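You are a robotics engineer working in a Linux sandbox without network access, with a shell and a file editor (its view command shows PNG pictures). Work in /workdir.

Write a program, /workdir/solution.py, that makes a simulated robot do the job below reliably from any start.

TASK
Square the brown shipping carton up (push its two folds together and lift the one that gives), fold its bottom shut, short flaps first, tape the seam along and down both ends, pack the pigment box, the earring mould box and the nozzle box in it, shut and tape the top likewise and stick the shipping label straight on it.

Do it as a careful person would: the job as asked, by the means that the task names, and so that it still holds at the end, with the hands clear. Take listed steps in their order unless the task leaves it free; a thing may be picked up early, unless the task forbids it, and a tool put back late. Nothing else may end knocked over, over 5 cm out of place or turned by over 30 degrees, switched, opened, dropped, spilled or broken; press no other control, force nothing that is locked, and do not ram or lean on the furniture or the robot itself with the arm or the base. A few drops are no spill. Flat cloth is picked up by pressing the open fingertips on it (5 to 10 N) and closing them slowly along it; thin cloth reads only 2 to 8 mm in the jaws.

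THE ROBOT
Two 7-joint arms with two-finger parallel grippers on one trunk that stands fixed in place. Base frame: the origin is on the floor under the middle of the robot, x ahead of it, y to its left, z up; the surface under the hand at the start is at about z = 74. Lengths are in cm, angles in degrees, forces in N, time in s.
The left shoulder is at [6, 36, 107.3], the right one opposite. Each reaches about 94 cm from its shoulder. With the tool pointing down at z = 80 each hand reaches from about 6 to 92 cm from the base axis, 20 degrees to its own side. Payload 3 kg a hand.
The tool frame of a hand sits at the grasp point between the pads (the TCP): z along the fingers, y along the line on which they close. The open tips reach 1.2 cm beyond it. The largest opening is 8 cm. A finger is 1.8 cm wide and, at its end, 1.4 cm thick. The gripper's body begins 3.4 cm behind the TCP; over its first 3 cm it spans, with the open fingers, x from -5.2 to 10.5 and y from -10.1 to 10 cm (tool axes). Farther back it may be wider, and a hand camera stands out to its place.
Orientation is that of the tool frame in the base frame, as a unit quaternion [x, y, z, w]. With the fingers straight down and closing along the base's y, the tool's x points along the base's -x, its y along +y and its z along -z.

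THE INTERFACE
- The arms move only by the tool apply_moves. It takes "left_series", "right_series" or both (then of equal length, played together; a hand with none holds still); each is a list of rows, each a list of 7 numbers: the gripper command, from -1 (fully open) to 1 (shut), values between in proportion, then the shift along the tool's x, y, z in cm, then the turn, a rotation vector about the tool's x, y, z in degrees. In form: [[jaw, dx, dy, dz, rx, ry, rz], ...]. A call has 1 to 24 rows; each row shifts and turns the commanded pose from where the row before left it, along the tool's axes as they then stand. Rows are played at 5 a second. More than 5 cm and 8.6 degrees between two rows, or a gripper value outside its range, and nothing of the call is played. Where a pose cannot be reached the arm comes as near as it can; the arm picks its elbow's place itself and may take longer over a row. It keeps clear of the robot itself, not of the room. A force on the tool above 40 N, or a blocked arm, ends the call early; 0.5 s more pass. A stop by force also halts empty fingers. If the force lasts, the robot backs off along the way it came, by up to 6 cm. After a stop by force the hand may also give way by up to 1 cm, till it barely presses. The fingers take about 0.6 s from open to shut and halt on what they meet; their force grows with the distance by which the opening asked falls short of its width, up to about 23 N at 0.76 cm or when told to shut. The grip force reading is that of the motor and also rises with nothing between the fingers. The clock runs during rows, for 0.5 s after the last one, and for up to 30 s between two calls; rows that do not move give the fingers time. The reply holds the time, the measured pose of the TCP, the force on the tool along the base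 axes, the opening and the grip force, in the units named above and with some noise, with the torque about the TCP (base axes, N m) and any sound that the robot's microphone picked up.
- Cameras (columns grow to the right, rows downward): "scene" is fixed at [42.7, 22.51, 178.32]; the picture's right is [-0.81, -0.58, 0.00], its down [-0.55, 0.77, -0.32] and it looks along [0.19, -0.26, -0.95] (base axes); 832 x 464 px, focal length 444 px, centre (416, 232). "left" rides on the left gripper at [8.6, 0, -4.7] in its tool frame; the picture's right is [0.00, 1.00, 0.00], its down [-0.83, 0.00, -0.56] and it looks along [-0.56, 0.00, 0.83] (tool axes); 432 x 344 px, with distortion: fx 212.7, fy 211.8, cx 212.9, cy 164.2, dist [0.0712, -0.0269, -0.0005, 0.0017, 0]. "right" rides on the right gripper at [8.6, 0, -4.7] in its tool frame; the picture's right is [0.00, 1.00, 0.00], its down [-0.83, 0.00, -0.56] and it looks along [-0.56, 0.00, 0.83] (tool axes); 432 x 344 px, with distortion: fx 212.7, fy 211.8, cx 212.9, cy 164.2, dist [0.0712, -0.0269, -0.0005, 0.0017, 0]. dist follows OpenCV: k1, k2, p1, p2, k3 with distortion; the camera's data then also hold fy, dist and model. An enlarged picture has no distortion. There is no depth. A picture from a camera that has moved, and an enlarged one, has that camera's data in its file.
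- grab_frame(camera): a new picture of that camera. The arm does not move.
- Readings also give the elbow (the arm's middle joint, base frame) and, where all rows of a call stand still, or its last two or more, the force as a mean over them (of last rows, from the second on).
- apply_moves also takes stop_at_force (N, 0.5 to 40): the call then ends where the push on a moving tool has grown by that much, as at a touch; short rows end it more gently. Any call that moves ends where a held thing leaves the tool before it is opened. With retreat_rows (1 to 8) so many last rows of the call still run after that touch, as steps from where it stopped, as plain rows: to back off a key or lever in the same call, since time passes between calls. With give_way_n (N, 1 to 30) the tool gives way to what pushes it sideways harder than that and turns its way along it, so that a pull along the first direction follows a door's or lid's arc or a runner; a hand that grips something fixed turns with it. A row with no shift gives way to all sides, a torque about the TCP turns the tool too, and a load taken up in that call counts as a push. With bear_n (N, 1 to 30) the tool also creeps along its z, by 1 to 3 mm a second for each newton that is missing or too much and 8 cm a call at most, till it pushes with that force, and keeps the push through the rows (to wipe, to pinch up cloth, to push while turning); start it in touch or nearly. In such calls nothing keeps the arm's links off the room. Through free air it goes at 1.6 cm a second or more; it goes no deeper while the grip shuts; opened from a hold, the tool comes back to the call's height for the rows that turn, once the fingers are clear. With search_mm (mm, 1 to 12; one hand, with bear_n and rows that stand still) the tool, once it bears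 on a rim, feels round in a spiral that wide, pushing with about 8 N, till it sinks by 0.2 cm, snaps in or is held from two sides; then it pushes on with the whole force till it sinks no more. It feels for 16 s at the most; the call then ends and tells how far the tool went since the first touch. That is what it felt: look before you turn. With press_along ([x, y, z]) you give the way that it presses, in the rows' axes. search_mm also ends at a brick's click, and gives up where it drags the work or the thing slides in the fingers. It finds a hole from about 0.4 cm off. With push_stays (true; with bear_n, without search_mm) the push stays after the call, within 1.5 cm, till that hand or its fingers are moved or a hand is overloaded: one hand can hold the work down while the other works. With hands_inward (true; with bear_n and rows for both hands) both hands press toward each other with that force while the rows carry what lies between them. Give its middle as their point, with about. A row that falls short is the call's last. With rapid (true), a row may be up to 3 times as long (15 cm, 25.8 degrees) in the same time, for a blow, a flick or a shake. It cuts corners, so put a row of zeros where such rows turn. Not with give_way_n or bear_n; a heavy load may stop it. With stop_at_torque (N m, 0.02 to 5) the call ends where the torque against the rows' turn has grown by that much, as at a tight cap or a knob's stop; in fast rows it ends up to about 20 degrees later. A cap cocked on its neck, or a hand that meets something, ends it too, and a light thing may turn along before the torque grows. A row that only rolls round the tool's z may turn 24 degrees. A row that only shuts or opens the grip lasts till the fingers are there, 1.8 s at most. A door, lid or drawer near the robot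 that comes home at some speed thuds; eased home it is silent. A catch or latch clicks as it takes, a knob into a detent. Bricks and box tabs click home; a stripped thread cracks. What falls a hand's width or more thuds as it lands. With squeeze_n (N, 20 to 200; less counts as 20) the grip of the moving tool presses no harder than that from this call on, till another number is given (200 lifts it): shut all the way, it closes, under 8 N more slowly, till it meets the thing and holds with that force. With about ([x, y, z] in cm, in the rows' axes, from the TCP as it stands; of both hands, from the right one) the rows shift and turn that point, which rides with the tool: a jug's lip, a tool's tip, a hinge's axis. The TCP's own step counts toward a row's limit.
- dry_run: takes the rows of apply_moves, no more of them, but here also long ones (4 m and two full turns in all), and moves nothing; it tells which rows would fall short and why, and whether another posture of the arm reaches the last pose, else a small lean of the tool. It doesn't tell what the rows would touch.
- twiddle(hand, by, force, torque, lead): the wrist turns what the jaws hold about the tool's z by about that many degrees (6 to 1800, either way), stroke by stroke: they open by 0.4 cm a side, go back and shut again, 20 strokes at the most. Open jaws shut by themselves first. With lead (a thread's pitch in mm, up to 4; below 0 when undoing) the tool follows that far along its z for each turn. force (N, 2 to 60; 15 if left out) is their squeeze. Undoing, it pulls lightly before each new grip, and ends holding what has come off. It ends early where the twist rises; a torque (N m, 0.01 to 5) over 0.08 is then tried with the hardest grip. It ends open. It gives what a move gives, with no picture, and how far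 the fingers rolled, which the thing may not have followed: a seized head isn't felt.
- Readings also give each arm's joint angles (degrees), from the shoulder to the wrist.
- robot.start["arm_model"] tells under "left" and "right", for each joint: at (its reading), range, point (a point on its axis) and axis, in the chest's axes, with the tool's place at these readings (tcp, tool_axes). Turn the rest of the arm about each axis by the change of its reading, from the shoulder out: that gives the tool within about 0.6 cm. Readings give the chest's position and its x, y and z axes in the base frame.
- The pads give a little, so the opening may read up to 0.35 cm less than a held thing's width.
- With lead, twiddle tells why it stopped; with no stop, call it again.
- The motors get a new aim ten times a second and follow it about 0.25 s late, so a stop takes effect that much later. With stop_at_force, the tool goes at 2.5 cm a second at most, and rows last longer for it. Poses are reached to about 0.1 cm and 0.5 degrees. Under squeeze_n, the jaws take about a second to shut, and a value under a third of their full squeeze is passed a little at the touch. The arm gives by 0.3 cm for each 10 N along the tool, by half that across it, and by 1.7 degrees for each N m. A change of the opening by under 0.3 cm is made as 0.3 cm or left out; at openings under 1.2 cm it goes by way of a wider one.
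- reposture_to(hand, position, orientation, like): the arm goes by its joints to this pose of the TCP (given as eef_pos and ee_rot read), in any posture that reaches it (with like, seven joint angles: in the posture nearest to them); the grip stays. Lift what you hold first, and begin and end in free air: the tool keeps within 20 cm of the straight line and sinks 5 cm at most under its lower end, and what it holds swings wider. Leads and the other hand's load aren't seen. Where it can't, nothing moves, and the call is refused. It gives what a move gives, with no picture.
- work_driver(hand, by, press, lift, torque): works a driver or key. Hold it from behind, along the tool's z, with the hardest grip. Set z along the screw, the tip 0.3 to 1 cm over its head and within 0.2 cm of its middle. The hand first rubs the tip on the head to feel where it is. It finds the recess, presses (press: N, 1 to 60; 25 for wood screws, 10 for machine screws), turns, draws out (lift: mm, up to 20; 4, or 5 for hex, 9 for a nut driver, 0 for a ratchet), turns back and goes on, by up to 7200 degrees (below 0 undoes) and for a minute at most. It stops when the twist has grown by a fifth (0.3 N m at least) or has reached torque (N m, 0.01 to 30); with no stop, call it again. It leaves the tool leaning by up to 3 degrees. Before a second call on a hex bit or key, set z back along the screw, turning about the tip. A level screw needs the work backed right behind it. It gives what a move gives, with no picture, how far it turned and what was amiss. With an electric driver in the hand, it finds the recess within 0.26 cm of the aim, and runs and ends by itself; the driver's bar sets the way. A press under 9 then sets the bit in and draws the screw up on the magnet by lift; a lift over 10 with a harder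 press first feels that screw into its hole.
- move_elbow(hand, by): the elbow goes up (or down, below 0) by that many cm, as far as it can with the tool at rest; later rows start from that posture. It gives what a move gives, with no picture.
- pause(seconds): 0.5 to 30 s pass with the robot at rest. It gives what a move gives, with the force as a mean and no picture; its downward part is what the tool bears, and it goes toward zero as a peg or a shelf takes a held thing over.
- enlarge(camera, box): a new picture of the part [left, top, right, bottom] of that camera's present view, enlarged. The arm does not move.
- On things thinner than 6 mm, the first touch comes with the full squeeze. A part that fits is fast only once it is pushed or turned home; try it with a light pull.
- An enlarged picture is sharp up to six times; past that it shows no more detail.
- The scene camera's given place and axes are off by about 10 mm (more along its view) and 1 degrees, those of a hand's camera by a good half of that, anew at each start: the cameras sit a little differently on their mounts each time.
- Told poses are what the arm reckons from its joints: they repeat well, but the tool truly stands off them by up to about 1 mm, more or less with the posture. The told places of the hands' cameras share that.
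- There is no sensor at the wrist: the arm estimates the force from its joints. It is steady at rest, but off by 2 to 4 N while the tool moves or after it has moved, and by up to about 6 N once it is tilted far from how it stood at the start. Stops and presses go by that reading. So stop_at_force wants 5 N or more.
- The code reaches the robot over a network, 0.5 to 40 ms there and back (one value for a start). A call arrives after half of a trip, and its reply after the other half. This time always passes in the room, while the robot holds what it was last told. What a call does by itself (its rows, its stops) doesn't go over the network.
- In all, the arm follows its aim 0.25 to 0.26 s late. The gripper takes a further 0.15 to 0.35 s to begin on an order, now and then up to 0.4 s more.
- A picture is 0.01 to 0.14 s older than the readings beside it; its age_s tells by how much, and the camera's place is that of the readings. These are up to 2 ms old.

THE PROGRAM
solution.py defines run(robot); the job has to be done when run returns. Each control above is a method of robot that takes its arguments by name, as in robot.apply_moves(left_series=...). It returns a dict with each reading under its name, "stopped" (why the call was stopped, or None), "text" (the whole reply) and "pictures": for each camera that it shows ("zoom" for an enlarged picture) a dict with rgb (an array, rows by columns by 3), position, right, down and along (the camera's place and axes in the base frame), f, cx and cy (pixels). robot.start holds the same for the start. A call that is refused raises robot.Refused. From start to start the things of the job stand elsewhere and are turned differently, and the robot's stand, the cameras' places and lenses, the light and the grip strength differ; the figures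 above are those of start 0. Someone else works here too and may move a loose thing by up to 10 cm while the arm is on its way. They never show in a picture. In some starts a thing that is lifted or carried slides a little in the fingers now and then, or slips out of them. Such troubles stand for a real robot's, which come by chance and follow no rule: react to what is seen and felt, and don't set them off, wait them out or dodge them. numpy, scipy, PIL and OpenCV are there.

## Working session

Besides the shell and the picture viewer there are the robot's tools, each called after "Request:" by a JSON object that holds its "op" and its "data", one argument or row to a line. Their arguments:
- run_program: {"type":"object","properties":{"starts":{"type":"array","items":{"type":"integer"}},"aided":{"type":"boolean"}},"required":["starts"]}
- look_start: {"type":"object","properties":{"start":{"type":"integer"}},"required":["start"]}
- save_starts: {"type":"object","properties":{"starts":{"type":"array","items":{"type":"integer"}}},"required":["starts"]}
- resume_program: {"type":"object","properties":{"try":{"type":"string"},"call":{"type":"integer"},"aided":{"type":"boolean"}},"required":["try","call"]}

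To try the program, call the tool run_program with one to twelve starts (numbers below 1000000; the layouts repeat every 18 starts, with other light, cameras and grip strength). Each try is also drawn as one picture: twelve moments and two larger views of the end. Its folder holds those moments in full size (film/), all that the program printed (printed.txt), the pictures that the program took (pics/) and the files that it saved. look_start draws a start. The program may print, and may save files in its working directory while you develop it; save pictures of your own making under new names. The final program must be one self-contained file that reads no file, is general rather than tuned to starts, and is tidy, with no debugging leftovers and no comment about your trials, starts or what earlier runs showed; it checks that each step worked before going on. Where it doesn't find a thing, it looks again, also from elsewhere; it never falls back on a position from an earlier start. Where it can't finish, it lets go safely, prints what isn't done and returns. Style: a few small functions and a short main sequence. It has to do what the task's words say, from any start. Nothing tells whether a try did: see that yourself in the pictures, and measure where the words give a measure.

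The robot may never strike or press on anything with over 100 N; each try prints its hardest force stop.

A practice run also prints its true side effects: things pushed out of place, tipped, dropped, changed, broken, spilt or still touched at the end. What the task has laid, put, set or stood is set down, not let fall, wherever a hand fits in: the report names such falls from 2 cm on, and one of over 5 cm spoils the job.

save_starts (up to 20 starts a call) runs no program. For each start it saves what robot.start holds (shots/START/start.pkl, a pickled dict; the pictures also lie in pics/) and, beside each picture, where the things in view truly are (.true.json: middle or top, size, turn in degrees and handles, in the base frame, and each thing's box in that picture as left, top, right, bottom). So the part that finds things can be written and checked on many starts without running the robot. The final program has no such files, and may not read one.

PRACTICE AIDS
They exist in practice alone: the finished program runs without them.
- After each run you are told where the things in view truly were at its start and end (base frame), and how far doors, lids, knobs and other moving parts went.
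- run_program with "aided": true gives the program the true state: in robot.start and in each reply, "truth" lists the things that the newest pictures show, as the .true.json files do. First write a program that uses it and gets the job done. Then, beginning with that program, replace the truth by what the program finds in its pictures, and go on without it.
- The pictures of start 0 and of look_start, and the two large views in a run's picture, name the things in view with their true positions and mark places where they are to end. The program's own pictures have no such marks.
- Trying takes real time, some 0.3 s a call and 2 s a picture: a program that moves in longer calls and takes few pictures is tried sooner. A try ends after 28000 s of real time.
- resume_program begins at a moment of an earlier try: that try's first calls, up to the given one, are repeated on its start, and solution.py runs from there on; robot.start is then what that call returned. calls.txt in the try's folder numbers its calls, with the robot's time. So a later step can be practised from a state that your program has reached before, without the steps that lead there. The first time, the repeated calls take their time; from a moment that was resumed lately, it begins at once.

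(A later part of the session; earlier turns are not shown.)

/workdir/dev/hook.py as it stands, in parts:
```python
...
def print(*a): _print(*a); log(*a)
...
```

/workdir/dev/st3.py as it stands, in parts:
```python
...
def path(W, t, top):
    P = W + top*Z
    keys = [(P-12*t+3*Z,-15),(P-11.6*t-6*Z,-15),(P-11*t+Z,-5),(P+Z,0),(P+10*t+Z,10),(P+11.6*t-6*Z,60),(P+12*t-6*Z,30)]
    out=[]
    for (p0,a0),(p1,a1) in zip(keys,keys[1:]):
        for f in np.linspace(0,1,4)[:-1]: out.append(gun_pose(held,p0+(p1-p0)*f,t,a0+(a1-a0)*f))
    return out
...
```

Request:
{"op": "run_program", "data": {
  "starts": [424,425,426,427,428,429,430,431,432,433,434,435]
}}

```text
start 424: the program ran to its end; ended at 996 s after 610 calls; force stops 0; side effects: pigment box was let fall 3 cm into its place; picture: runs/148_start424/film.png
truly, at the start (base frame, cm): brown shipping carton middle [52.1, -30.2, 74.2], turned -55.0 degrees; pigment box middle [58.7, -9.2, 75.7], turned 148.0 degrees; brown shipping carton inside top [48.4, -32.8, 81.3], turned -55.0 degrees; earring mould box middle [75.0, -18.8, 75.5], turned 60.0 degrees; nozzle box middle [71.9, -3.8, 75.4], turned 155.0 degrees; shipping label middle [58.4, 27.6, 81.5], turned -94.0 degrees; red tape gun middle [57.0, 11.0, 76.9], turned -2.0 degrees; brown shipping carton back bottom flap middle [53.1, -46.6, 75.1], turned to 0.0 degrees (shut 90.0, open 0.0); brown shipping carton back wall middle [60.2, -41.6, 75.1], turned to 178.0 degrees (shut 90.0, open 0.0); brown shipping carton front bottom flap middle [45.0, -35.2, 74.2], turned to 0.0 degrees (shut 90.0, open 0.0); brown shipping carton left bottom flap middle [43.6, -32.5, 74.8], turned to 0.0 degrees (shut 90.0, open 0.0); brown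 shipping carton back top flap middle [67.2, -36.6, 75.1], turned to 0.0 degrees (shut 90.0, open 0.0); brown shipping carton left wall middle [50.3, -27.8, 74.8], turned to 2.0 degrees (shut 90.0, open 0.0); label feeder middle [62.0, 27.4, 77.7], turned -94.0 degrees; brown shipping carton front top flap middle [59.1, -25.2, 74.2], turned to 0.0 degrees (shut 90.0, open 0.0); brown shipping carton left top flap middle [57.1, -23.0, 74.8], turned to 0.0 degrees (shut 90.0, open 0.0)
truly, at the end (base frame, cm): brown shipping carton middle [56.7, -11.0, 79.2], turned 17.0 degrees; shipping label middle [55.8, -15.2, 84.5], turned -73.0 degrees
truly, parts that move: brown shipping carton back bottom flap turns from 90 (shut) to 0 (open) degrees: 0 at the start, -96.1 to 90.8 on the way, 90 at the end; brown shipping carton back wall turns from 90 (shut) to 0 (open) degrees: 178 at the start, 45 to 178 on the way, 91.2 at the end; brown shipping carton front bottom flap turns from 90 (shut) to 0 (open) degrees: 0 at the start, -95.4 to 90.3 on the way, 90 at the end; brown shipping carton left bottom flap turns from 90 (shut) to 0 (open) degrees: 0 at the start, 0 to 109.2 on the way, 89.7 at the end; brown shipping carton back top flap turns from 90 (shut) to 0 (open) degrees: 0 at the start, -95.3 to 90.7 on the way, 90.2 at the end; brown shipping carton left wall turns from 90 (shut) to 0 (open) degrees: 2 at the start, 2 to 135 on the way, 88.8 at the end; brown shipping carton front top flap turns from 90 (shut) to 0 (open) degrees: 0 at the start, -94.5 to 90.3 on the way, 90.3 at the end; brown shipping carton left top flap turns from 90 (shut) to 0 (open) degrees: 0 at the start, -0.2 to 109.7 on the way, 89.9 at the end
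Done.

start 425: the program ran to its end; ended at 914 s after 557 calls; force stops 0; side effects: pigment box was let fall 3 cm into its place; earring mould box was let fall 2 cm into its place; picture: runs/148_start425/film.png
truly, at the start (base frame, cm): brown shipping carton middle [57.2, -11.0, 74.2], turned -97.0 degrees; pigment box middle [76.7, -22.3, 75.7], turned -69.0 degrees; brown shipping carton inside top [52.7, -10.5, 81.3], turned -97.0 degrees; earring mould box middle [76.1, -34.2, 75.5], turned -130.0 degrees; nozzle box middle [79.0, -3.1, 75.4], turned -31.0 degrees; shipping label middle [67.0, 37.0, 81.5], turned -117.0 degrees; red tape gun middle [61.5, 15.8, 76.9], turned 8.0 degrees; brown shipping carton back top flap middle [63.9, -26.0, 75.1], turned to 0.0 degrees (shut 90.0, open 0.0); brown shipping carton back wall middle [55.4, -24.9, 75.1], turned to 178.0 degrees (shut 90.0, open 0.0); brown shipping carton left wall middle [57.5, -8.1, 74.8], turned to 2.0 degrees (shut 90.0, open 0.0); brown shipping carton left bottom flap middle [49.4, -7.0, 74.8], turned to 0.0 degrees (shut 90.0, open 0.0); brown shipping carton back bottom flap middle [46.8, -23.8, 75.1], turned to 0.0 degrees (shut 90.0, open 0.0); brown shipping carton left top flap middle [65.7, -9.1, 74.8], turned to 0.0 degrees (shut 90.0, open 0.0); brown shipping carton front bottom flap middle [48.6, -9.9, 74.2], turned to 0.0 degrees (shut 90.0, open 0.0); label feeder middle [70.2, 35.4, 77.7], turned -117.0 degrees; brown shipping carton front top flap middle [65.7, -12.2, 74.2], turned to 0.0 degrees (shut 90.0, open 0.0)
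truly, at the end (base frame, cm): brown shipping carton middle [56.8, -9.3, 79.2], turned 17.0 degrees; shipping label middle [55.7, -13.4, 84.5], turned -73.0 degrees
truly, parts that move: brown shipping carton back top flap turns from 90 (shut) to 0 (open) degrees: 0 at the start, -94.8 to 90.8 on the way, 90.2 at the end; brown shipping carton back wall turns from 90 (shut) to 0 (open) degrees: 178 at the start, 45 to 178 on the way, 91 at the end; brown shipping carton left wall turns from 90 (shut) to 0 (open) degrees: 2 at the start, 2 to 135 on the way, 89 at the end; brown shipping carton left bottom flap turns from 90 (shut) to 0 (open) degrees: 0 at the start, 0 to 111.2 on the way, 89.7 at the end; brown shipping carton back bottom flap turns from 90 (shut) to 0 (open) degrees: 0 at the start, -96.1 to 90.9 on the way, 90 at the end; brown shipping carton left top flap turns from 90 (shut) to 0 (open) degrees: 0 at the start, -0.2 to 110.5 on the way, 89.9 at the end; brown shipping carton front bottom flap turns from 90 (shut) to 0 (open) degrees: 0 at the start, -95.6 to 90.3 on the way, 90 at the end; brown shipping carton front top flap turns from 90 (shut) to 0 (open) degrees: 0 at the start, -94.8 to 90.3 on the way, 90.3 at the end
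Done.

start 426: the program ran to its end; ended at 970 s after 581 calls; force stops 0; side effects: pigment box was let fall 3 cm into its place; picture: runs/148_start426/film.png
truly, at the start (base frame, cm): brown shipping carton middle [52.0, -11.1, 74.2], turned -86.0 degrees; pigment box middle [77.6, -11.7, 75.7], turned 134.0 degrees; brown shipping carton inside top [47.6, -11.4, 81.3], turned -86.0 degrees; earring mould box middle [72.0, -26.5, 75.5], turned 59.0 degrees; nozzle box middle [76.1, 0.5, 75.4], turned 14.0 degrees; shipping label middle [59.2, 32.5, 81.5], turned -102.0 degrees; red tape gun middle [60.5, 14.8, 76.9], turned -8.0 degrees; brown shipping carton back wall middle [53.0, -25.0, 75.1], turned to 178.0 degrees (shut 90.0, open 0.0); brown shipping carton back top flap middle [61.6, -24.4, 75.1], turned to 0.0 degrees (shut 90.0, open 0.0); label feeder middle [62.6, 31.8, 77.7], turned -102.0 degrees; brown shipping carton back bottom flap middle [44.4, -25.7, 75.1], turned to 0.0 degrees (shut 90.0, open 0.0); brown shipping carton left top flap middle [60.0, -7.5, 74.8], turned to 0.0 degrees (shut 90.0, open 0.0); brown shipping carton left wall middle [51.8, -8.1, 74.8], turned to 2.0 degrees (shut 90.0, open 0.0); brown shipping carton front top flap middle [60.6, -10.5, 74.2], turned to 0.0 degrees (shut 90.0, open 0.0); brown shipping carton front bottom flap middle [43.4, -11.7, 74.2], turned to 0.0 degrees (shut 90.0, open 0.0); brown shipping carton left bottom flap middle [43.6, -8.7, 74.8], turned to 0.0 degrees (shut 90.0, open 0.0)
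truly, at the end (base frame, cm): brown shipping carton middle [57.2, -9.1, 79.2], turned 17.0 degrees; shipping label middle [56.0, -13.3, 84.5], turned -73.0 degrees
truly, parts that move: brown shipping carton back wall turns from 90 (shut) to 0 (open) degrees: 178 at the start, 45 to 178 on the way, 90.8 at the end; brown shipping carton back top flap turns from 90 (shut) to 0 (open) degrees: 0 at the start, -94.3 to 90.8 on the way, 90.2 at the end; brown shipping carton back bottom flap turns from 90 (shut) to 0 (open) degrees: 0 at the start, -94 to 90.9 on the way, 90 at the end; brown shipping carton left top flap turns from 90 (shut) to 0 (open) degrees: 0 at the start, 0 to 108.7 on the way, 89.9 at the end; brown shipping carton left wall turns from 90 (shut) to 0 (open) degrees: 2 at the start, 2 to 135 on the way, 89.2 at the end; brown shipping carton front top flap turns from 90 (shut) to 0 (open) degrees: 0 at the start, -95.5 to 90.3 on the way, 90.1 at the end; brown shipping carton front bottom flap turns from 90 (shut) to 0 (open) degrees: 0 at the start, -94.7 to 90.3 on the way, 90 at the end; brown shipping carton left bottom flap turns from 90 (shut) to 0 (open) degrees: 0 at the start, -0.1 to 110.2 on the way, 89.7 at the end
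Done.

start 427: the program ran to its end; ended at 1051 s after 636 calls; force stops 0; side effects: pigment box was let fall 2 cm into its place; picture: runs/148_start427/film.png
truly, at the start (base frame, cm): brown shipping carton middle [54.6, -20.7, 74.2], turned -66.0 degrees; pigment box middle [79.3, -19.1, 75.7], turned -82.0 degrees; brown shipping carton inside top [50.5, -22.4, 81.3], turned -66.0 degrees; earring mould box middle [79.3, -44.3, 75.5], turned -103.0 degrees; nozzle box middle [67.6, -1.1, 75.4], turned -71.0 degrees; shipping label middle [60.4, 27.5, 81.5], turned -71.0 degrees; brown shipping carton left bottom flap middle [45.8, -21.2, 74.8], turned to 0.0 degrees (shut 90.0, open 0.0); brown shipping carton front bottom flap middle [46.6, -24.1, 74.2], turned to 0.0 degrees (shut 90.0, open 0.0); brown shipping carton back bottom flap middle [52.2, -36.9, 75.1], turned to 0.0 degrees (shut 90.0, open 0.0); brown shipping carton left wall middle [53.3, -17.9, 74.8], turned to 2.0 degrees (shut 90.0, open 0.0); brown shipping carton back wall middle [60.1, -33.5, 75.1], turned to 178.0 degrees (shut 90.0, open 0.0); brown shipping carton left top flap middle [60.9, -14.6, 74.8], turned to 0.0 degrees (shut 90.0, open 0.0); brown shipping carton front top flap middle [62.5, -17.2, 74.2], turned to 0.0 degrees (shut 90.0, open 0.0); brown shipping carton back top flap middle [68.1, -30.0, 75.1], turned to 0.0 degrees (shut 90.0, open 0.0); red tape gun middle [63.6, 12.7, 76.9], turned -2.0 degrees; label feeder middle [63.8, 28.7, 77.7], turned -71.0 degrees
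truly, at the end (base frame, cm): brown shipping carton middle [57.8, -8.0, 79.2], turned 11.0 degrees; shipping label middle [56.0, -11.8, 84.5], turned -80.0 degrees
truly, parts that move: brown shipping carton left bottom flap turns from 90 (shut) to 0 (open) degrees: 0 at the start, 0 to 110 on the way, 89.7 at the end; brown shipping carton front bottom flap turns from 90 (shut) to 0 (open) degrees: 0 at the start, -96 to 90.3 on the way, 90 at the end; brown shipping carton back bottom flap turns from 90 (shut) to 0 (open) degrees: 0 at the start, -94.9 to 90.8 on the way, 90 at the end; brown shipping carton left wall turns from 90 (shut) to 0 (open) degrees: 2 at the start, 2 to 135 on the way, 89.1 at the end; brown shipping carton back wall turns from 90 (shut) to 0 (open) degrees: 178 at the start, 45 to 178 on the way, 90.9 at the end; brown shipping carton left top flap turns from 90 (shut) to 0 (open) degrees: 0 at the start, -0.3 to 108.8 on the way, 89.9 at the end; brown shipping carton front top flap turns from 90 (shut) to 0 (open) degrees: 0 at the start, -95.5 to 90.3 on the way, 90.3 at the end; brown shipping carton back top flap turns from 90 (shut) to 0 (open) degrees: 0 at the start, -95.3 to 90.8 on the way, 90.2 at the end
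Trying to pack the earring mould box: a move was stopped: stopped in row 17 (right hand): the held thing left the tool; the commanded pose is now the measured one
Done.

start 428: the program ran to its end; ended at 936 s after 558 calls; force stops 0; side effects: pigment box was let fall 3 cm into its place; earring mould box was let fall 2 cm into its place; picture: runs/148_start428/film.png
truly, at the start (base frame, cm): pigment box middle [82.6, -34.3, 75.7], turned 45.0 degrees; brown shipping carton inside top [58.9, -20.0, 81.3], turned -108.0 degrees; earring mould box middle [77.8, -49.1, 75.5], turned 125.0 degrees; nozzle box middle [86.5, -12.1, 75.4], turned -35.0 degrees; shipping label middle [71.4, 24.3, 81.5], turned -67.0 degrees; brown shipping carton right wall middle [58.0, -37.5, 74.4], turned to 2.0 degrees (shut 90.0, open 0.0); brown shipping carton right bottom flap middle [50.2, -35.0, 74.4], turned to -0.0 degrees (shut 90.0, open 0.0); brown shipping carton back wall middle [58.9, -34.6, 75.1], turned to 178.0 degrees (shut 90.0, open 0.0); brown shipping carton back bottom flap middle [50.7, -32.0, 75.1], turned to 0.0 degrees (shut 90.0, open 0.0); brown shipping carton back top flap middle [67.2, -37.3, 75.1], turned to 0.0 degrees (shut 90.0, open 0.0); brown shipping carton front bottom flap middle [55.0, -18.7, 74.2], turned to 0.0 degrees (shut 90.0, open 0.0); brown shipping carton left bottom flap middle [56.2, -15.9, 74.8], turned to 0.0 degrees (shut 90.0, open 0.0); brown shipping carton front top flap middle [71.4, -23.9, 74.2], turned to 0.0 degrees (shut 90.0, open 0.0); brown shipping carton left wall middle [64.1, -18.4, 74.8], turned to 2.0 degrees (shut 90.0, open 0.0); red tape gun middle [69.0, 6.6, 76.9], turned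 11.0 degrees; brown shipping carton left top flap middle [72.0, -21.0, 74.8], turned to 0.0 degrees (shut 90.0, open 0.0)
truly, at the end (base frame, cm): brown shipping carton middle [55.8, -13.4, 79.2], turned 17.0 degrees; shipping label middle [54.3, -17.5, 84.5], turned -73.0 degrees; brown shipping carton left top flap middle [51.7, -22.1, 83.9], turned to 89.9 degrees (shut 90.0, open 0.0)
truly, parts that move: brown shipping carton right wall turns from 90 (shut) to 0 (open) degrees: 2 at the start, 2 to 135 on the way, 88.7 at the end; brown shipping carton right bottom flap turns from 90 (shut) to 0 (open) degrees: -0 at the start, -0 to 109.5 on the way, 89.7 at the end; brown shipping carton back wall turns from 90 (shut) to 0 (open) degrees: 178 at the start, 45 to 178 on the way, 91.3 at the end; brown shipping carton back bottom flap turns from 90 (shut) to 0 (open) degrees: 0 at the start, -95.5 to 90.8 on the way, 90 at the end; brown shipping carton back top flap turns from 90 (shut) to 0 (open) degrees: 0 at the start, -94.2 to 90.7 on the way, 90.2 at the end; brown shipping carton front bottom flap turns from 90 (shut) to 0 (open) degrees: 0 at the start, -94.9 to 90.3 on the way, 90 at the end; brown shipping carton left bottom flap turns from 90 (shut) to 0 (open) degrees: 0 at the start, 0 to 109.2 on the way, 89.7 at the end; brown shipping carton front top flap turns from 90 (shut) to 0 (open) degrees: 0 at the start, -94.9 to 90.3 on the way, 90.3 at the end
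Done.

start 429: the program ran to its end; ended at 1014 s after 622 calls; force stops 0; side effects: pigment box was let fall 3 cm into its place; picture: runs/148_start429/film.png
truly, at the start (base frame, cm): brown shipping carton middle [53.9, -3.2, 74.2], turned -112.0 degrees; pigment box middle [74.2, -8.1, 75.7], turned 24.0 degrees; brown shipping carton inside top [49.8, -1.5, 81.3], turned -112.0 degrees; earring mould box middle [69.7, -23.7, 75.5], turned -65.0 degrees; nozzle box middle [74.6, 4.0, 75.4], turned -57.0 degrees; shipping label middle [51.4, 38.5, 81.5], turned -87.0 degrees; red tape gun middle [65.0, 18.4, 76.9], turned -4.0 degrees; brown shipping carton back top flap middle [56.7, -19.4, 75.1], turned to 0.0 degrees (shut 90.0, open 0.0); brown shipping carton back wall middle [48.7, -16.2, 75.1], turned to 178.0 degrees (shut 90.0, open 0.0); label feeder middle [55.0, 38.7, 77.7], turned -87.0 degrees; brown shipping carton front top flap middle [61.9, -6.4, 74.2], turned to 0.0 degrees (shut 90.0, open 0.0); brown shipping carton back bottom flap middle [40.7, -12.9, 75.1], turned to 0.0 degrees (shut 90.0, open 0.0); brown shipping carton left top flap middle [62.7, -3.4, 74.8], turned to 0.0 degrees (shut 90.0, open 0.0); brown shipping carton left wall middle [55.0, -0.4, 74.8], turned to 2.0 degrees (shut 90.0, open 0.0); brown shipping carton front bottom flap middle [45.9, 0.0, 74.2], turned to 0.0 degrees (shut 90.0, open 0.0); brown shipping carton left bottom flap middle [47.4, 2.7, 74.8], turned to 0.0 degrees (shut 90.0, open 0.0)
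truly, at the end (base frame, cm): brown shipping carton middle [55.7, -8.9, 79.2], turned 18.0 degrees; shipping label middle [54.8, -13.0, 84.6], turned -72.0 degrees; label feeder middle [55.0, 38.7, 77.7], turned -87.0 degrees
truly, parts that move: brown shipping carton back top flap turns from 90 (shut) to 0 (open) degrees: 0 at the start, -94.7 to 90.8 on the way, 90.2 at the end; brown shipping carton back wall turns from 90 (shut) to 0 (open) degrees: 178 at the start, 45 to 178 on the way, 91.1 at the end; brown shipping carton front top flap turns from 90 (shut) to 0 (open) degrees: 0 at the start, -95.3 to 90.3 on the way, 90.3 at the end; brown shipping carton back bottom flap turns from 90 (shut) to 0 (open) degrees: 0 at the start, -95.8 to 90.8 on the way, 90 at the end; brown shipping carton left top flap turns from 90 (shut) to 0 (open) degrees: 0 at the start, -0.1 to 109.1 on the way, 89.9 at the end; brown shipping carton left wall turns from 90 (shut) to 0 (open) degrees: 2 at the start, 2 to 135 on the way, 88.9 at the end; brown shipping carton front bottom flap turns from 90 (shut) to 0 (open) degrees: 0 at the start, -95.2 to 90.3 on the way, 90 at the end; brown shipping carton left bottom flap turns from 90 (shut) to 0 (open) degrees: 0 at the start, 0 to 111 on the way, 89.7 at the end
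Done.

start 430: the program ran to its end; ended at 1344 s after 739 calls; force stops 0; side effects: earring mould box was let fall 3 cm into its place; picture: runs/148_start430/film.png
truly, at the start (base frame, cm): brown shipping carton middle [59.6, -19.7, 74.2], turned -96.0 degrees; pigment box middle [82.0, -11.9, 75.7], turned -19.0 degrees; brown shipping carton inside top [55.2, -19.2, 81.3], turned -96.0 degrees; earring mould box middle [79.8, -43.4, 75.5], turned -178.0 degrees; nozzle box middle [77.7, -31.3, 75.4], turned 72.0 degrees; shipping label middle [69.6, 27.0, 81.5], turned -52.0 degrees; brown shipping carton back wall middle [58.1, -33.6, 75.1], turned to 178.0 degrees (shut 90.0, open 0.0); brown shipping carton back bottom flap middle [49.6, -32.7, 75.1], turned to 0.0 degrees (shut 90.0, open 0.0); brown shipping carton back top flap middle [66.7, -34.5, 75.1], turned to 0.0 degrees (shut 90.0, open 0.0); red tape gun middle [65.5, 7.1, 76.9], turned 3.0 degrees; brown shipping carton front bottom flap middle [51.1, -18.8, 74.2], turned to 0.0 degrees (shut 90.0, open 0.0); label feeder middle [72.4, 29.2, 77.7], turned -52.0 degrees; brown shipping carton left wall middle [60.0, -16.7, 74.8], turned to 2.0 degrees (shut 90.0, open 0.0); brown shipping carton left bottom flap middle [51.8, -15.8, 74.8], turned to 0.0 degrees (shut 90.0, open 0.0); brown shipping carton front top flap middle [68.2, -20.6, 74.2], turned to 0.0 degrees (shut 90.0, open 0.0); brown shipping carton left top flap middle [68.2, -17.6, 74.8], turned to 0.0 degrees (shut 90.0, open 0.0)
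truly, at the end (base frame, cm): brown shipping carton middle [53.0, -10.5, 79.2], turned 18.0 degrees; shipping label middle [52.0, -14.3, 84.5], turned -72.0 degrees
truly, parts that move: brown shipping carton back wall turns from 90 (shut) to 0 (open) degrees: 178 at the start, 45 to 178 on the way, 92 at the end; brown shipping carton back bottom flap turns from 90 (shut) to 0 (open) degrees: 0 at the start, -95.2 to 90.8 on the way, 90 at the end; brown shipping carton back top flap turns from 90 (shut) to 0 (open) degrees: 0 at the start, -94.6 to 90.7 on the way, 90.2 at the end; brown shipping carton front bottom flap turns from 90 (shut) to 0 (open) degrees: 0 at the start, -94.5 to 90.3 on the way, 90 at the end; brown shipping carton left wall turns from 90 (shut) to 0 (open) degrees: 2 at the start, 2 to 135 on the way, 88 at the end; brown shipping carton left bottom flap turns from 90 (shut) to 0 (open) degrees: 0 at the start, 0 to 108.8 on the way, 89.7 at the end; brown shipping carton front top flap turns from 90 (shut) to 0 (open) degrees: 0 at the start, -95.1 to 90.3 on the way, 90.3 at the end; brown shipping carton left top flap turns from 90 (shut) to 0 (open) degrees: 0 at the start, 0 to 109.1 on the way, 89.9 at the end
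Trying to lay the tape gun down: a move was stopped: stopped in row 13 (right hand): the held thing left the tool; the commanded pose is now the measured one
While letting go: a move was stopped: stopped in row 2 (right hand): the held thing left the tool; the commanded pose is now the measured one
Trying to put the tape gun aside: the tape gun is not to be seen
Trying to put the tape gun aside: the tape gun is not to be seen
Trying to put the tape gun aside: the tape gun is not to be seen
Trying to put the tape gun aside: the tape gun is not to be seen
Trying to put the tape gun aside: the tape gun is not to be seen
Trying to put the tape gun aside: the tape gun is not to be seen
Done.

start 431: the program ran to its end; ended at 1119 s after 668 calls; force stops 0; side effects: pigment box was let fall 3 cm into its place; picture: runs/148_start431/film.png
truly, at the start (base frame, cm): brown shipping carton middle [44.0, 2.7, 74.2], turned -83.0 degrees; pigment box middle [69.3, -3.6, 75.7], turned -138.0 degrees; brown shipping carton inside top [39.6, 2.1, 81.3], turned -83.0 degrees; earring mould box middle [67.7, -19.6, 75.5], turned 143.0 degrees; nozzle box middle [64.1, 10.1, 75.4], turned 170.0 degrees; shipping label middle [48.6, 42.5, 81.5], turned -94.0 degrees; label feeder middle [52.1, 42.2, 77.7], turned -94.0 degrees; red tape gun middle [59.4, 26.0, 76.9], turned -5.0 degrees; brown shipping carton back top flap middle [54.3, -10.2, 75.1], turned to 0.0 degrees (shut 90.0, open 0.0); brown shipping carton back wall middle [45.7, -11.2, 75.1], turned to 178.0 degrees (shut 90.0, open 0.0); brown shipping carton left top flap middle [51.8, 6.7, 74.8], turned to 0.0 degrees (shut 90.0, open 0.0); brown shipping carton left wall middle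 [43.6, 5.7, 74.8], turned to 2.0 degrees (shut 90.0, open 0.0); brown shipping carton left bottom flap middle [35.5, 4.7, 74.8], turned to 0.0 degrees (shut 90.0, open 0.0); brown shipping carton front top flap middle [52.6, 3.7, 74.2], turned to 0.0 degrees (shut 90.0, open 0.0); leaflet middle [88.5, -3.3, 87.3], turned -85.0 degrees; brown shipping carton back bottom flap middle [37.1, -12.3, 75.1], turned to 0.0 degrees (shut 90.0, open 0.0)
truly, at the end (base frame, cm): brown shipping carton middle [49.5, -9.4, 79.2], turned 18.0 degrees; shipping label middle [48.3, -13.5, 84.5], turned -72.0 degrees; label feeder middle [52.0, 42.3, 77.7], turned -94.0 degrees; brown shipping carton left top flap middle [45.5, -18.2, 83.9], turned to 89.9 degrees (shut 90.0, open 0.0)
truly, parts that move: brown shipping carton back top flap turns from 90 (shut) to 0 (open) degrees: 0 at the start, -95.2 to 90.9 on the way, 90.2 at the end; brown shipping carton back wall turns from 90 (shut) to 0 (open) degrees: 178 at the start, 45 to 178 on the way, 90.5 at the end; brown shipping carton left top flap turns from 90 (shut) to 0 (open) degrees: 0 at the start, -0.3 to 109.8 on the way, 89.9 at the end; brown shipping carton left wall turns from 90 (shut) to 0 (open) degrees: 2 at the start, 2 to 135 on the way, 89.5 at the end; brown shipping carton left bottom flap turns from 90 (shut) to 0 (open) degrees: 0 at the start, 0 to 109.6 on the way, 89.7 at the end; brown shipping carton front top flap turns from 90 (shut) to 0 (open) degrees: 0 at the start, -94.4 to 90.4 on the way, 90.3 at the end; brown shipping carton back bottom flap turns from 90 (shut) to 0 (open) degrees: 0 at the start, -96.1 to 90.9 on the way, 90 at the end; brown shipping carton front bottom flap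 turns from 90 (shut) to 0 (open) degrees: 0 at the start, -95.9 to 90.3 on the way, 90 at the end
Trying to tape the top: a move was stopped: stopped in row 8 (right hand): the held thing left the tool; the commanded pose is now the measured one
Done.

start 432: the program ran to its end; ended at 886 s after 537 calls; force stops 0; side effects: pigment box was let fall 3 cm into its place; picture: runs/148_start432/film.png
truly, at the start (base frame, cm): brown shipping carton middle [59.3, -1.7, 74.2], turned -77.0 degrees; pigment box middle [82.2, -18.4, 75.7], turned 136.0 degrees; brown shipping carton inside top [55.0, -2.7, 81.3], turned -77.0 degrees; earring mould box middle [79.6, -34.5, 75.5], turned -104.0 degrees; nozzle box middle [77.2, 0.9, 75.4], turned -175.0 degrees; shipping label middle [67.2, 40.7, 81.5], turned -118.0 degrees; red tape gun middle [63.8, 21.2, 76.9], turned 4.0 degrees; brown shipping carton back bottom flap middle [54.0, -17.3, 75.1], turned to 0.0 degrees (shut 90.0, open 0.0); brown shipping carton back wall middle [62.4, -15.4, 75.1], turned to 178.0 degrees (shut 90.0, open 0.0); brown shipping carton left wall middle [58.7, 1.2, 74.8], turned to 2.0 degrees (shut 90.0, open 0.0); brown shipping carton left top flap middle [66.7, 3.0, 74.8], turned to 0.0 degrees (shut 90.0, open 0.0); label feeder middle [70.3, 39.0, 77.7], turned -118.0 degrees; brown shipping carton left bottom flap middle [50.6, -0.6, 74.8], turned to 0.0 degrees (shut 90.0, open 0.0); brown shipping carton front top flap middle [67.8, 0.2, 74.2], turned to 0.0 degrees (shut 90.0, open 0.0); brown shipping carton back top flap middle [70.8, -13.5, 75.1], turned to 0.0 degrees (shut 90.0, open 0.0); brown shipping carton front bottom flap middle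 [50.9, -3.6, 74.2], turned to 0.0 degrees (shut 90.0, open 0.0)
truly, at the end (base frame, cm): brown shipping carton middle [56.5, -9.3, 79.2], turned 22.0 degrees; shipping label middle [55.7, -13.3, 84.5], turned -69.0 degrees
truly, parts that move: brown shipping carton back bottom flap turns from 90 (shut) to 0 (open) degrees: 0 at the start, -94.5 to 90.8 on the way, 90 at the end; brown shipping carton back wall turns from 90 (shut) to 0 (open) degrees: 178 at the start, 45 to 178 on the way, 91 at the end; brown shipping carton left wall turns from 90 (shut) to 0 (open) degrees: 2 at the start, 2 to 135 on the way, 89 at the end; brown shipping carton left top flap turns from 90 (shut) to 0 (open) degrees: 0 at the start, 0 to 110.2 on the way, 89.9 at the end; brown shipping carton left bottom flap turns from 90 (shut) to 0 (open) degrees: 0 at the start, 0 to 109.9 on the way, 89.7 at the end; brown shipping carton front top flap turns from 90 (shut) to 0 (open) degrees: 0 at the start, -95.8 to 90.3 on the way, 90.3 at the end; brown shipping carton back top flap turns from 90 (shut) to 0 (open) degrees: 0 at the start, -94.3 to 90.9 on the way, 90.2 at the end; brown shipping carton front bottom flap turns from 90 (shut) to 0 (open) degrees: 0 at the start, -95.6 to 90.3 on the way, 90 at the end
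Done.

start 433: the program ran to its end; ended at 1081 s after 664 calls; force stops 0; side effects: none; picture: runs/148_start433/film.png
truly, at the start (base frame, cm): brown shipping carton middle [35.9, -17.2, 74.2], turned -73.0 degrees; pigment box middle [60.6, -15.8, 75.7], turned -90.0 degrees; brown shipping carton inside top [31.6, -18.5, 81.3], turned -73.0 degrees; earring mould box middle [62.2, -27.9, 75.5], turned -140.0 degrees; nozzle box middle [56.8, -7.1, 75.4], turned -175.0 degrees; shipping label middle [39.1, 32.7, 81.5], turned -78.0 degrees; brown shipping carton back wall middle [40.1, -30.5, 75.1], turned to 178.0 degrees (shut 90.0, open 0.0); brown shipping carton back top flap middle [48.3, -27.9, 75.1], turned to 0.0 degrees (shut 90.0, open 0.0); brown shipping carton back bottom flap middle [31.8, -33.1, 75.1], turned to 0.0 degrees (shut 90.0, open 0.0); brown shipping carton front top flap middle [44.1, -14.6, 74.2], turned to 0.0 degrees (shut 90.0, open 0.0); brown shipping carton left wall middle [35.0, -14.3, 74.8], turned to 2.0 degrees (shut 90.0, open 0.0); brown shipping carton left top flap middle [42.8, -11.8, 74.8], turned to 0.0 degrees (shut 90.0, open 0.0); brown shipping carton front bottom flap middle [27.6, -19.8, 74.2], turned to 0.0 degrees (shut 90.0, open 0.0); brown shipping carton left bottom flap middle [27.1, -16.8, 74.8], turned to 0.0 degrees (shut 90.0, open 0.0); red tape gun middle [44.2, 11.6, 76.9], turned -4.0 degrees; leaflet middle [79.0, -15.9, 87.3], turned -91.0 degrees
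truly, at the end (base frame, cm): brown shipping carton middle [52.6, -8.3, 79.2], turned 19.0 degrees; shipping label middle [56.5, -10.8, 84.5], turned 109.0 degrees; label feeder middle [42.6, 33.5, 77.7], turned -77.0 degrees
truly, parts that move: brown shipping carton back wall turns from 90 (shut) to 0 (open) degrees: 178 at the start, 45 to 178 on the way, 90.8 at the end; brown shipping carton back top flap turns from 90 (shut) to 0 (open) degrees: 0 at the start, -96.7 to 90.9 on the way, 90.2 at the end; brown shipping carton back bottom flap turns from 90 (shut) to 0 (open) degrees: 0 at the start, -95.6 to 90.9 on the way, 90 at the end; brown shipping carton front top flap turns from 90 (shut) to 0 (open) degrees: 0 at the start, -94.9 to 90.3 on the way, 90.3 at the end; brown shipping carton left wall turns from 90 (shut) to 0 (open) degrees: 2 at the start, 2 to 135 on the way, 89.2 at the end; brown shipping carton left top flap turns from 90 (shut) to 0 (open) degrees: 0 at the start, 0 to 109.5 on the way, 89.9 at the end; brown shipping carton front bottom flap turns from 90 (shut) to 0 (open) degrees: 0 at the start, -96.2 to 90.3 on the way, 90 at the end; brown shipping carton left bottom flap turns from 90 (shut) to 0 (open) degrees: 0 at the start, 0 to 110.4 on the way, 89.7 at the end
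Done.

start 434: the program ran to its end; ended at 943 s after 575 calls; force stops 0; side effects: pigment box was let fall 3 cm into its place; picture: runs/148_start434/film.png
truly, at the start (base frame, cm): brown shipping carton middle [53.4, -7.5, 74.2], turned -101.0 degrees; pigment box middle [73.8, -23.8, 75.7], turned 79.0 degrees; brown shipping carton inside top [49.0, -6.6, 81.3], turned -101.0 degrees; earring mould box middle [62.1, -42.8, 75.5], turned 155.0 degrees; nozzle box middle [72.6, -8.6, 75.4], turned 115.0 degrees; shipping label middle [57.3, 35.4, 81.5], turned -102.0 degrees; red tape gun middle [60.6, 17.7, 76.9], turned -5.0 degrees; brown shipping carton back top flap middle [59.0, -22.9, 75.1], turned to 0.0 degrees (shut 90.0, open 0.0); brown shipping carton back wall middle [50.6, -21.2, 75.1], turned to 178.0 degrees (shut 90.0, open 0.0); brown shipping carton back bottom flap middle [42.1, -19.5, 75.1], turned to 0.0 degrees (shut 90.0, open 0.0); label feeder middle [60.8, 34.7, 77.7], turned -102.0 degrees; brown shipping carton left wall middle [54.0, -4.5, 74.8], turned to 2.0 degrees (shut 90.0, open 0.0); brown shipping carton left bottom flap middle [45.9, -2.9, 74.8], turned to 0.0 degrees (shut 90.0, open 0.0); brown shipping carton left top flap middle [62.0, -6.1, 74.8], turned to 0.0 degrees (shut 90.0, open 0.0); brown shipping carton front top flap middle [61.8, -9.2, 74.2], turned to 0.0 degrees (shut 90.0, open 0.0); brown shipping carton front bottom flap middle [44.9, -5.7, 74.2], turned to 0.0 degrees (shut 90.0, open 0.0)
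truly, at the end (base frame, cm): brown shipping carton middle [56.4, -9.5, 79.2], turned 18.0 degrees; shipping label middle [54.7, -13.5, 84.5], turned -72.0 degrees; label feeder middle [60.8, 34.7, 77.7], turned -102.0 degrees
truly, parts that move: brown shipping carton back top flap turns from 90 (shut) to 0 (open) degrees: 0 at the start, -95.2 to 90.8 on the way, 90.2 at the end; brown shipping carton back wall turns from 90 (shut) to 0 (open) degrees: 178 at the start, 45 to 178 on the way, 90.5 at the end; brown shipping carton back bottom flap turns from 90 (shut) to 0 (open) degrees: 0 at the start, -96.3 to 91 on the way, 90 at the end; brown shipping carton left wall turns from 90 (shut) to 0 (open) degrees: 2 at the start, 2 to 135 on the way, 89.5 at the end; brown shipping carton left bottom flap turns from 90 (shut) to 0 (open) degrees: 0 at the start, 0 to 110.5 on the way, 89.7 at the end; brown shipping carton left top flap turns from 90 (shut) to 0 (open) degrees: 0 at the start, -0.2 to 109.8 on the way, 89.9 at the end; brown shipping carton front top flap turns from 90 (shut) to 0 (open) degrees: 0 at the start, -93.9 to 90.3 on the way, 90.3 at the end; brown shipping carton front bottom flap turns from 90 (shut) to 0 (open) degrees: 0 at the start, -96 to 90.3 on the way, 90 at the end
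Done.

start 435: the program ran to its end; ended at 967 s after 589 calls; force stops 0; side effects: pigment box was let fall 3 cm into its place; picture: runs/148_start435/film.png
truly, at the start (base frame, cm): brown shipping carton middle [64.0, -23.4, 74.2], turned -89.0 degrees; pigment box middle [70.0, -4.1, 75.7], turned -62.0 degrees; brown shipping carton inside top [59.5, -23.5, 81.3], turned -89.0 degrees; earring mould box middle [82.7, -19.2, 75.5], turned -104.0 degrees; nozzle box middle [81.4, -3.9, 75.4], turned 135.0 degrees; shipping label middle [67.3, 27.7, 81.5], turned -85.0 degrees; red tape gun middle [68.9, 10.8, 76.9], turned -7.0 degrees; label feeder middle [70.8, 27.9, 77.7], turned -85.0 degrees; brown shipping carton back bottom flap middle [55.6, -37.6, 75.1], turned to 0.0 degrees (shut 90.0, open 0.0); brown shipping carton back wall middle [64.2, -37.4, 75.1], turned to 178.0 degrees (shut 90.0, open 0.0); brown shipping carton front bottom flap middle [55.3, -23.6, 74.2], turned to 0.0 degrees (shut 90.0, open 0.0); brown shipping carton left bottom flap middle [55.7, -20.6, 74.8], turned to 0.0 degrees (shut 90.0, open 0.0); brown shipping carton left wall middle [63.9, -20.4, 74.8], turned to 2.0 degrees (shut 90.0, open 0.0); brown shipping carton back top flap middle [72.9, -37.3, 75.1], turned to 0.0 degrees (shut 90.0, open 0.0); brown shipping carton front top flap middle [72.6, -23.3, 74.2], turned to 0.0 degrees (shut 90.0, open 0.0); brown shipping carton left top flap middle [72.2, -20.3, 74.8], turned to 0.0 degrees (shut 90.0, open 0.0)
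truly, at the end (base frame, cm): brown shipping carton middle [59.4, -9.3, 79.2], turned 10.0 degrees; shipping label middle [57.6, -13.0, 84.5], turned -80.0 degrees
truly, parts that move: brown shipping carton back bottom flap turns from 90 (shut) to 0 (open) degrees: 0 at the start, -95.8 to 90.8 on the way, 90 at the end; brown shipping carton back wall turns from 90 (shut) to 0 (open) degrees: 178 at the start, 45 to 178 on the way, 90.9 at the end; brown shipping carton front bottom flap turns from 90 (shut) to 0 (open) degrees: 0 at the start, -95 to 90.3 on the way, 90 at the end; brown shipping carton left bottom flap turns from 90 (shut) to 0 (open) degrees: 0 at the start, 0 to 109.1 on the way, 89.7 at the end; brown shipping carton left wall turns from 90 (shut) to 0 (open) degrees: 2 at the start, 2 to 135 on the way, 89.1 at the end; brown shipping carton back top flap turns from 90 (shut) to 0 (open) degrees: 0 at the start, -94.9 to 90.8 on the way, 90.2 at the end; brown shipping carton front top flap turns from 90 (shut) to 0 (open) degrees: 0 at the start, -94.6 to 90.3 on the way, 90.3 at the end; brown shipping carton left top flap turns from 90 (shut) to 0 (open) degrees: 0 at the start, -0.2 to 110.7 on the way, 89.9 at the end
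Done.
```

View /workdir/runs/148_start430/film.png

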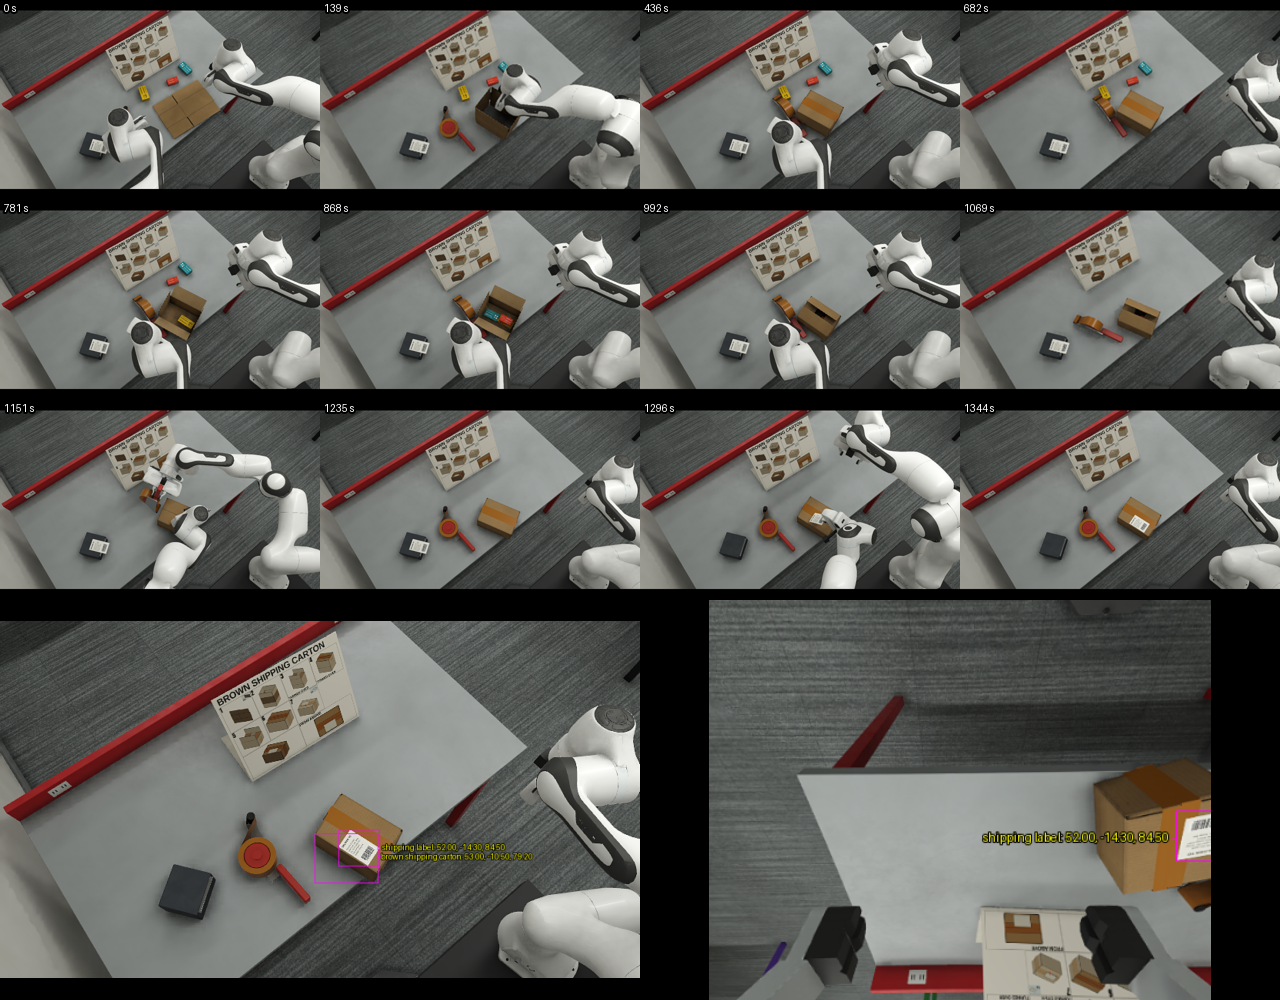

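```bash
cd /workdir; ls runs/148_start430/film; ls runs/148_start430/pics | wc -l; ls runs/148_start430/pics | tail -20; grep -n "left the tool" runs/148_start430/calls.txt | cut -c1-200; python3 -c "
from PIL import Image
import glob
for f in sorted(glob.glob('runs/148_start430/film/*')): print(f, Image.open(f).size)"
```

```text
00_0s.png
01_139s.png
02_436s.png
03_682s.png
04_781s.png
05_868s.png
06_992s.png
07_1069s.png
08_1151s.png
09_1235s.png
10_1296s.png
11_1344s.png
448
747_scene.json
747_scene.png
751_right.json
751_right.png
752_scene.json
752_scene.png
766_left.json
766_left.png
767_right.json
767_right.png
768_scene.json
768_scene.png
769_left.json
769_left.png
770_right.json
770_right.png
771_scene.json
771_scene.png
775_scene.json
775_scene.png
runs/148_start430/film/00_0s.png (640, 400)
runs/148_start430/film/01_139s.png (640, 400)
runs/148_start430/film/02_436s.png (640, 400)
runs/148_start430/film/03_682s.png (640, 400)
runs/148_start430/film/04_781s.png (640, 400)
runs/148_start430/film/05_868s.png (640, 400)
runs/148_start430/film/06_992s.png (640, 400)
runs/148_start430/film/07_1069s.png (640, 400)
runs/148_start430/film/08_1151s.png (640, 400)
runs/148_start430/film/09_1235s.png (640, 400)
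runs/148_start430/film/10_1296s.png (640, 400)
runs/148_start430/film/11_1344s.png (640, 400)
```

```bash
cd /workdir && ls dev | tail -25; cat dev/mont.py | head -30; head -30 runs/148_start424/calls.txt | cut -c1-160; grep -n "snap" runs/148_start424/calls.txt | cut -c1-200
```

```text
tr.py
tv.py
tv2.py
tv3.py
tv4.py
tw.py
tw2.py
tw3.py
tw4.py
u1.py
u2.py
v1.py
vt.py
wall.py
wally.py
x1.py
x2.py
xrun.sh
y1.py
y2.py
y3.py
y4.py
y5.py
y6.py
z1.py
import sys, glob, cv2, numpy as np
# usage: mont.py out cols width files...
out, cols, w = sys.argv[1], int(sys.argv[2]), int(sys.argv[3]); ims = []
for f in sys.argv[4:]:
    im = cv2.imread(f); im = cv2.resize(im, (w, int(im.shape[0] * w / im.shape[1])), interpolation=cv2.INTER_AREA if w < im.shape[1] else cv2.INTER_CUBIC)
    cv2.putText(im, f.split('/')[-1][:-4], (4, 14), 0, 0.5, (255, 0, 255), 1); ims.append(im)
rows = []
for i in range(0, len(ims), cols):
    r = ims[i:i + cols]; h = max(a.shape[0] for a in r); row = np.zeros((h, w * cols, 3), np.uint8)
    for j, a in enumerate(r): row[:a.shape[0], j * w:(j + 1) * w] = a
    rows.append(row)
cv2.imwrite('/workdir/pics/' + out + '.png', np.vstack(rows))
1 1.4 s apply_moves
2 4.5 s apply_moves
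3 6.0 s reposture_to
4 6.9 s reposture_to
5 6.9 s grab_frame
6 7.3 s grab_frame
7 12.2 s apply_moves
8 12.2 s grab_frame
9 13.2 s apply_moves
10 15.3 s apply_moves
11 15.3 s grab_frame
12 16.3 s apply_moves
13 18.8 s apply_moves
14 18.8 s grab_frame
15 19.8 s apply_moves
16 24.7 s apply_moves
17 26.3 s reposture_to
18 29.2 s apply_moves
19 29.2 s grab_frame
20 30.2 s apply_moves
21 32.9 s apply_moves
22 32.9 s grab_frame
23 33.9 s apply_moves
24 36.4 s apply_moves
25 36.4 s grab_frame
26 37.3 s apply_moves
27 39.9 s apply_moves
28 40.8 s reposture_to
29 41.3 s grab_frame
30 42.2 s grab_frame
```

```bash
cd /workdir && cat > dev/verify.py <<'EOF'
"""Montage per try: scene crops of every 'watch' (left,right,scene triple) -> pick by tape colour."""
import sys, glob, json, cv2, numpy as np
def triples(run):
    fs = sorted(glob.glob(run + '/pics/*.png'), key=lambda f: int(f.split('/')[-1].split('_')[0]))
    cam = [f[:-4].split('_')[-1] for f in fs]; num = [int(f.split('/')[-1].split('_')[0]) for f in fs]
    return [fs[i:i + 3] for i in range(len(fs) - 2) if cam[i:i + 3] == ['left', 'right', 'scene'] and num[i + 2] - num[i] == 2]
if __name__ == '__main__':
    for run in sys.argv[1:]:
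        print(run, [t[0].split('/')[-1].split('_')[0] for t in triples(run)])
EOF
python3 dev/verify.py runs/148_start424 runs/148_start425 runs/148_start432
python3 - <<'EOF'
import sys; sys.path.insert(0,'dev')
from verify import *
ts=triples('runs/148_start424')
ims=[cv2.resize(cv2.imread(t[1])[40:300,70:370],(180,156)) for t in ts]
for i,im in enumerate(ims): cv2.putText(im,str(i),(4,14),0,0.5,(255,0,255),1)
while len(ims)%8: ims.append(ims[0]*0)
cv2.imwrite('/tmp/v.png',np.vstack([np.hstack(ims[i:i+8]) for i in range(0,len(ims),8)]))
EOF
```

```text
runs/148_start424 ['043', '066', '070', '083', '090', '109', '116', '129', '133', '145', '149', '164', '168', '183', '187', '207', '211', '222', '290', '298', '308', '314', '331', '335', '346', '355', '366', '377', '389', '404', '416', '432', '444', '450', '462', '466', '480', '484', '498', '502', '519', '584', '607', '632', '635']
runs/148_start425 ['065', '072', '092', '099', '112', '116', '128', '132', '147', '151', '166', '170', '189', '257', '267', '284', '288', '299', '308', '319', '330', '342', '356', '368', '383', '395', '401', '412', '416', '430', '434', '448', '452', '469', '533', '556', '578', '581']
runs/148_start432 ['042', '064', '071', '091', '098', '111', '115', '127', '131', '146', '150', '165', '169', '188', '192', '203', '270', '280', '297', '301', '312', '327', '339', '353', '365', '380', '392', '396', '410', '414', '428', '432', '450', '514', '537', '559', '562']
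```

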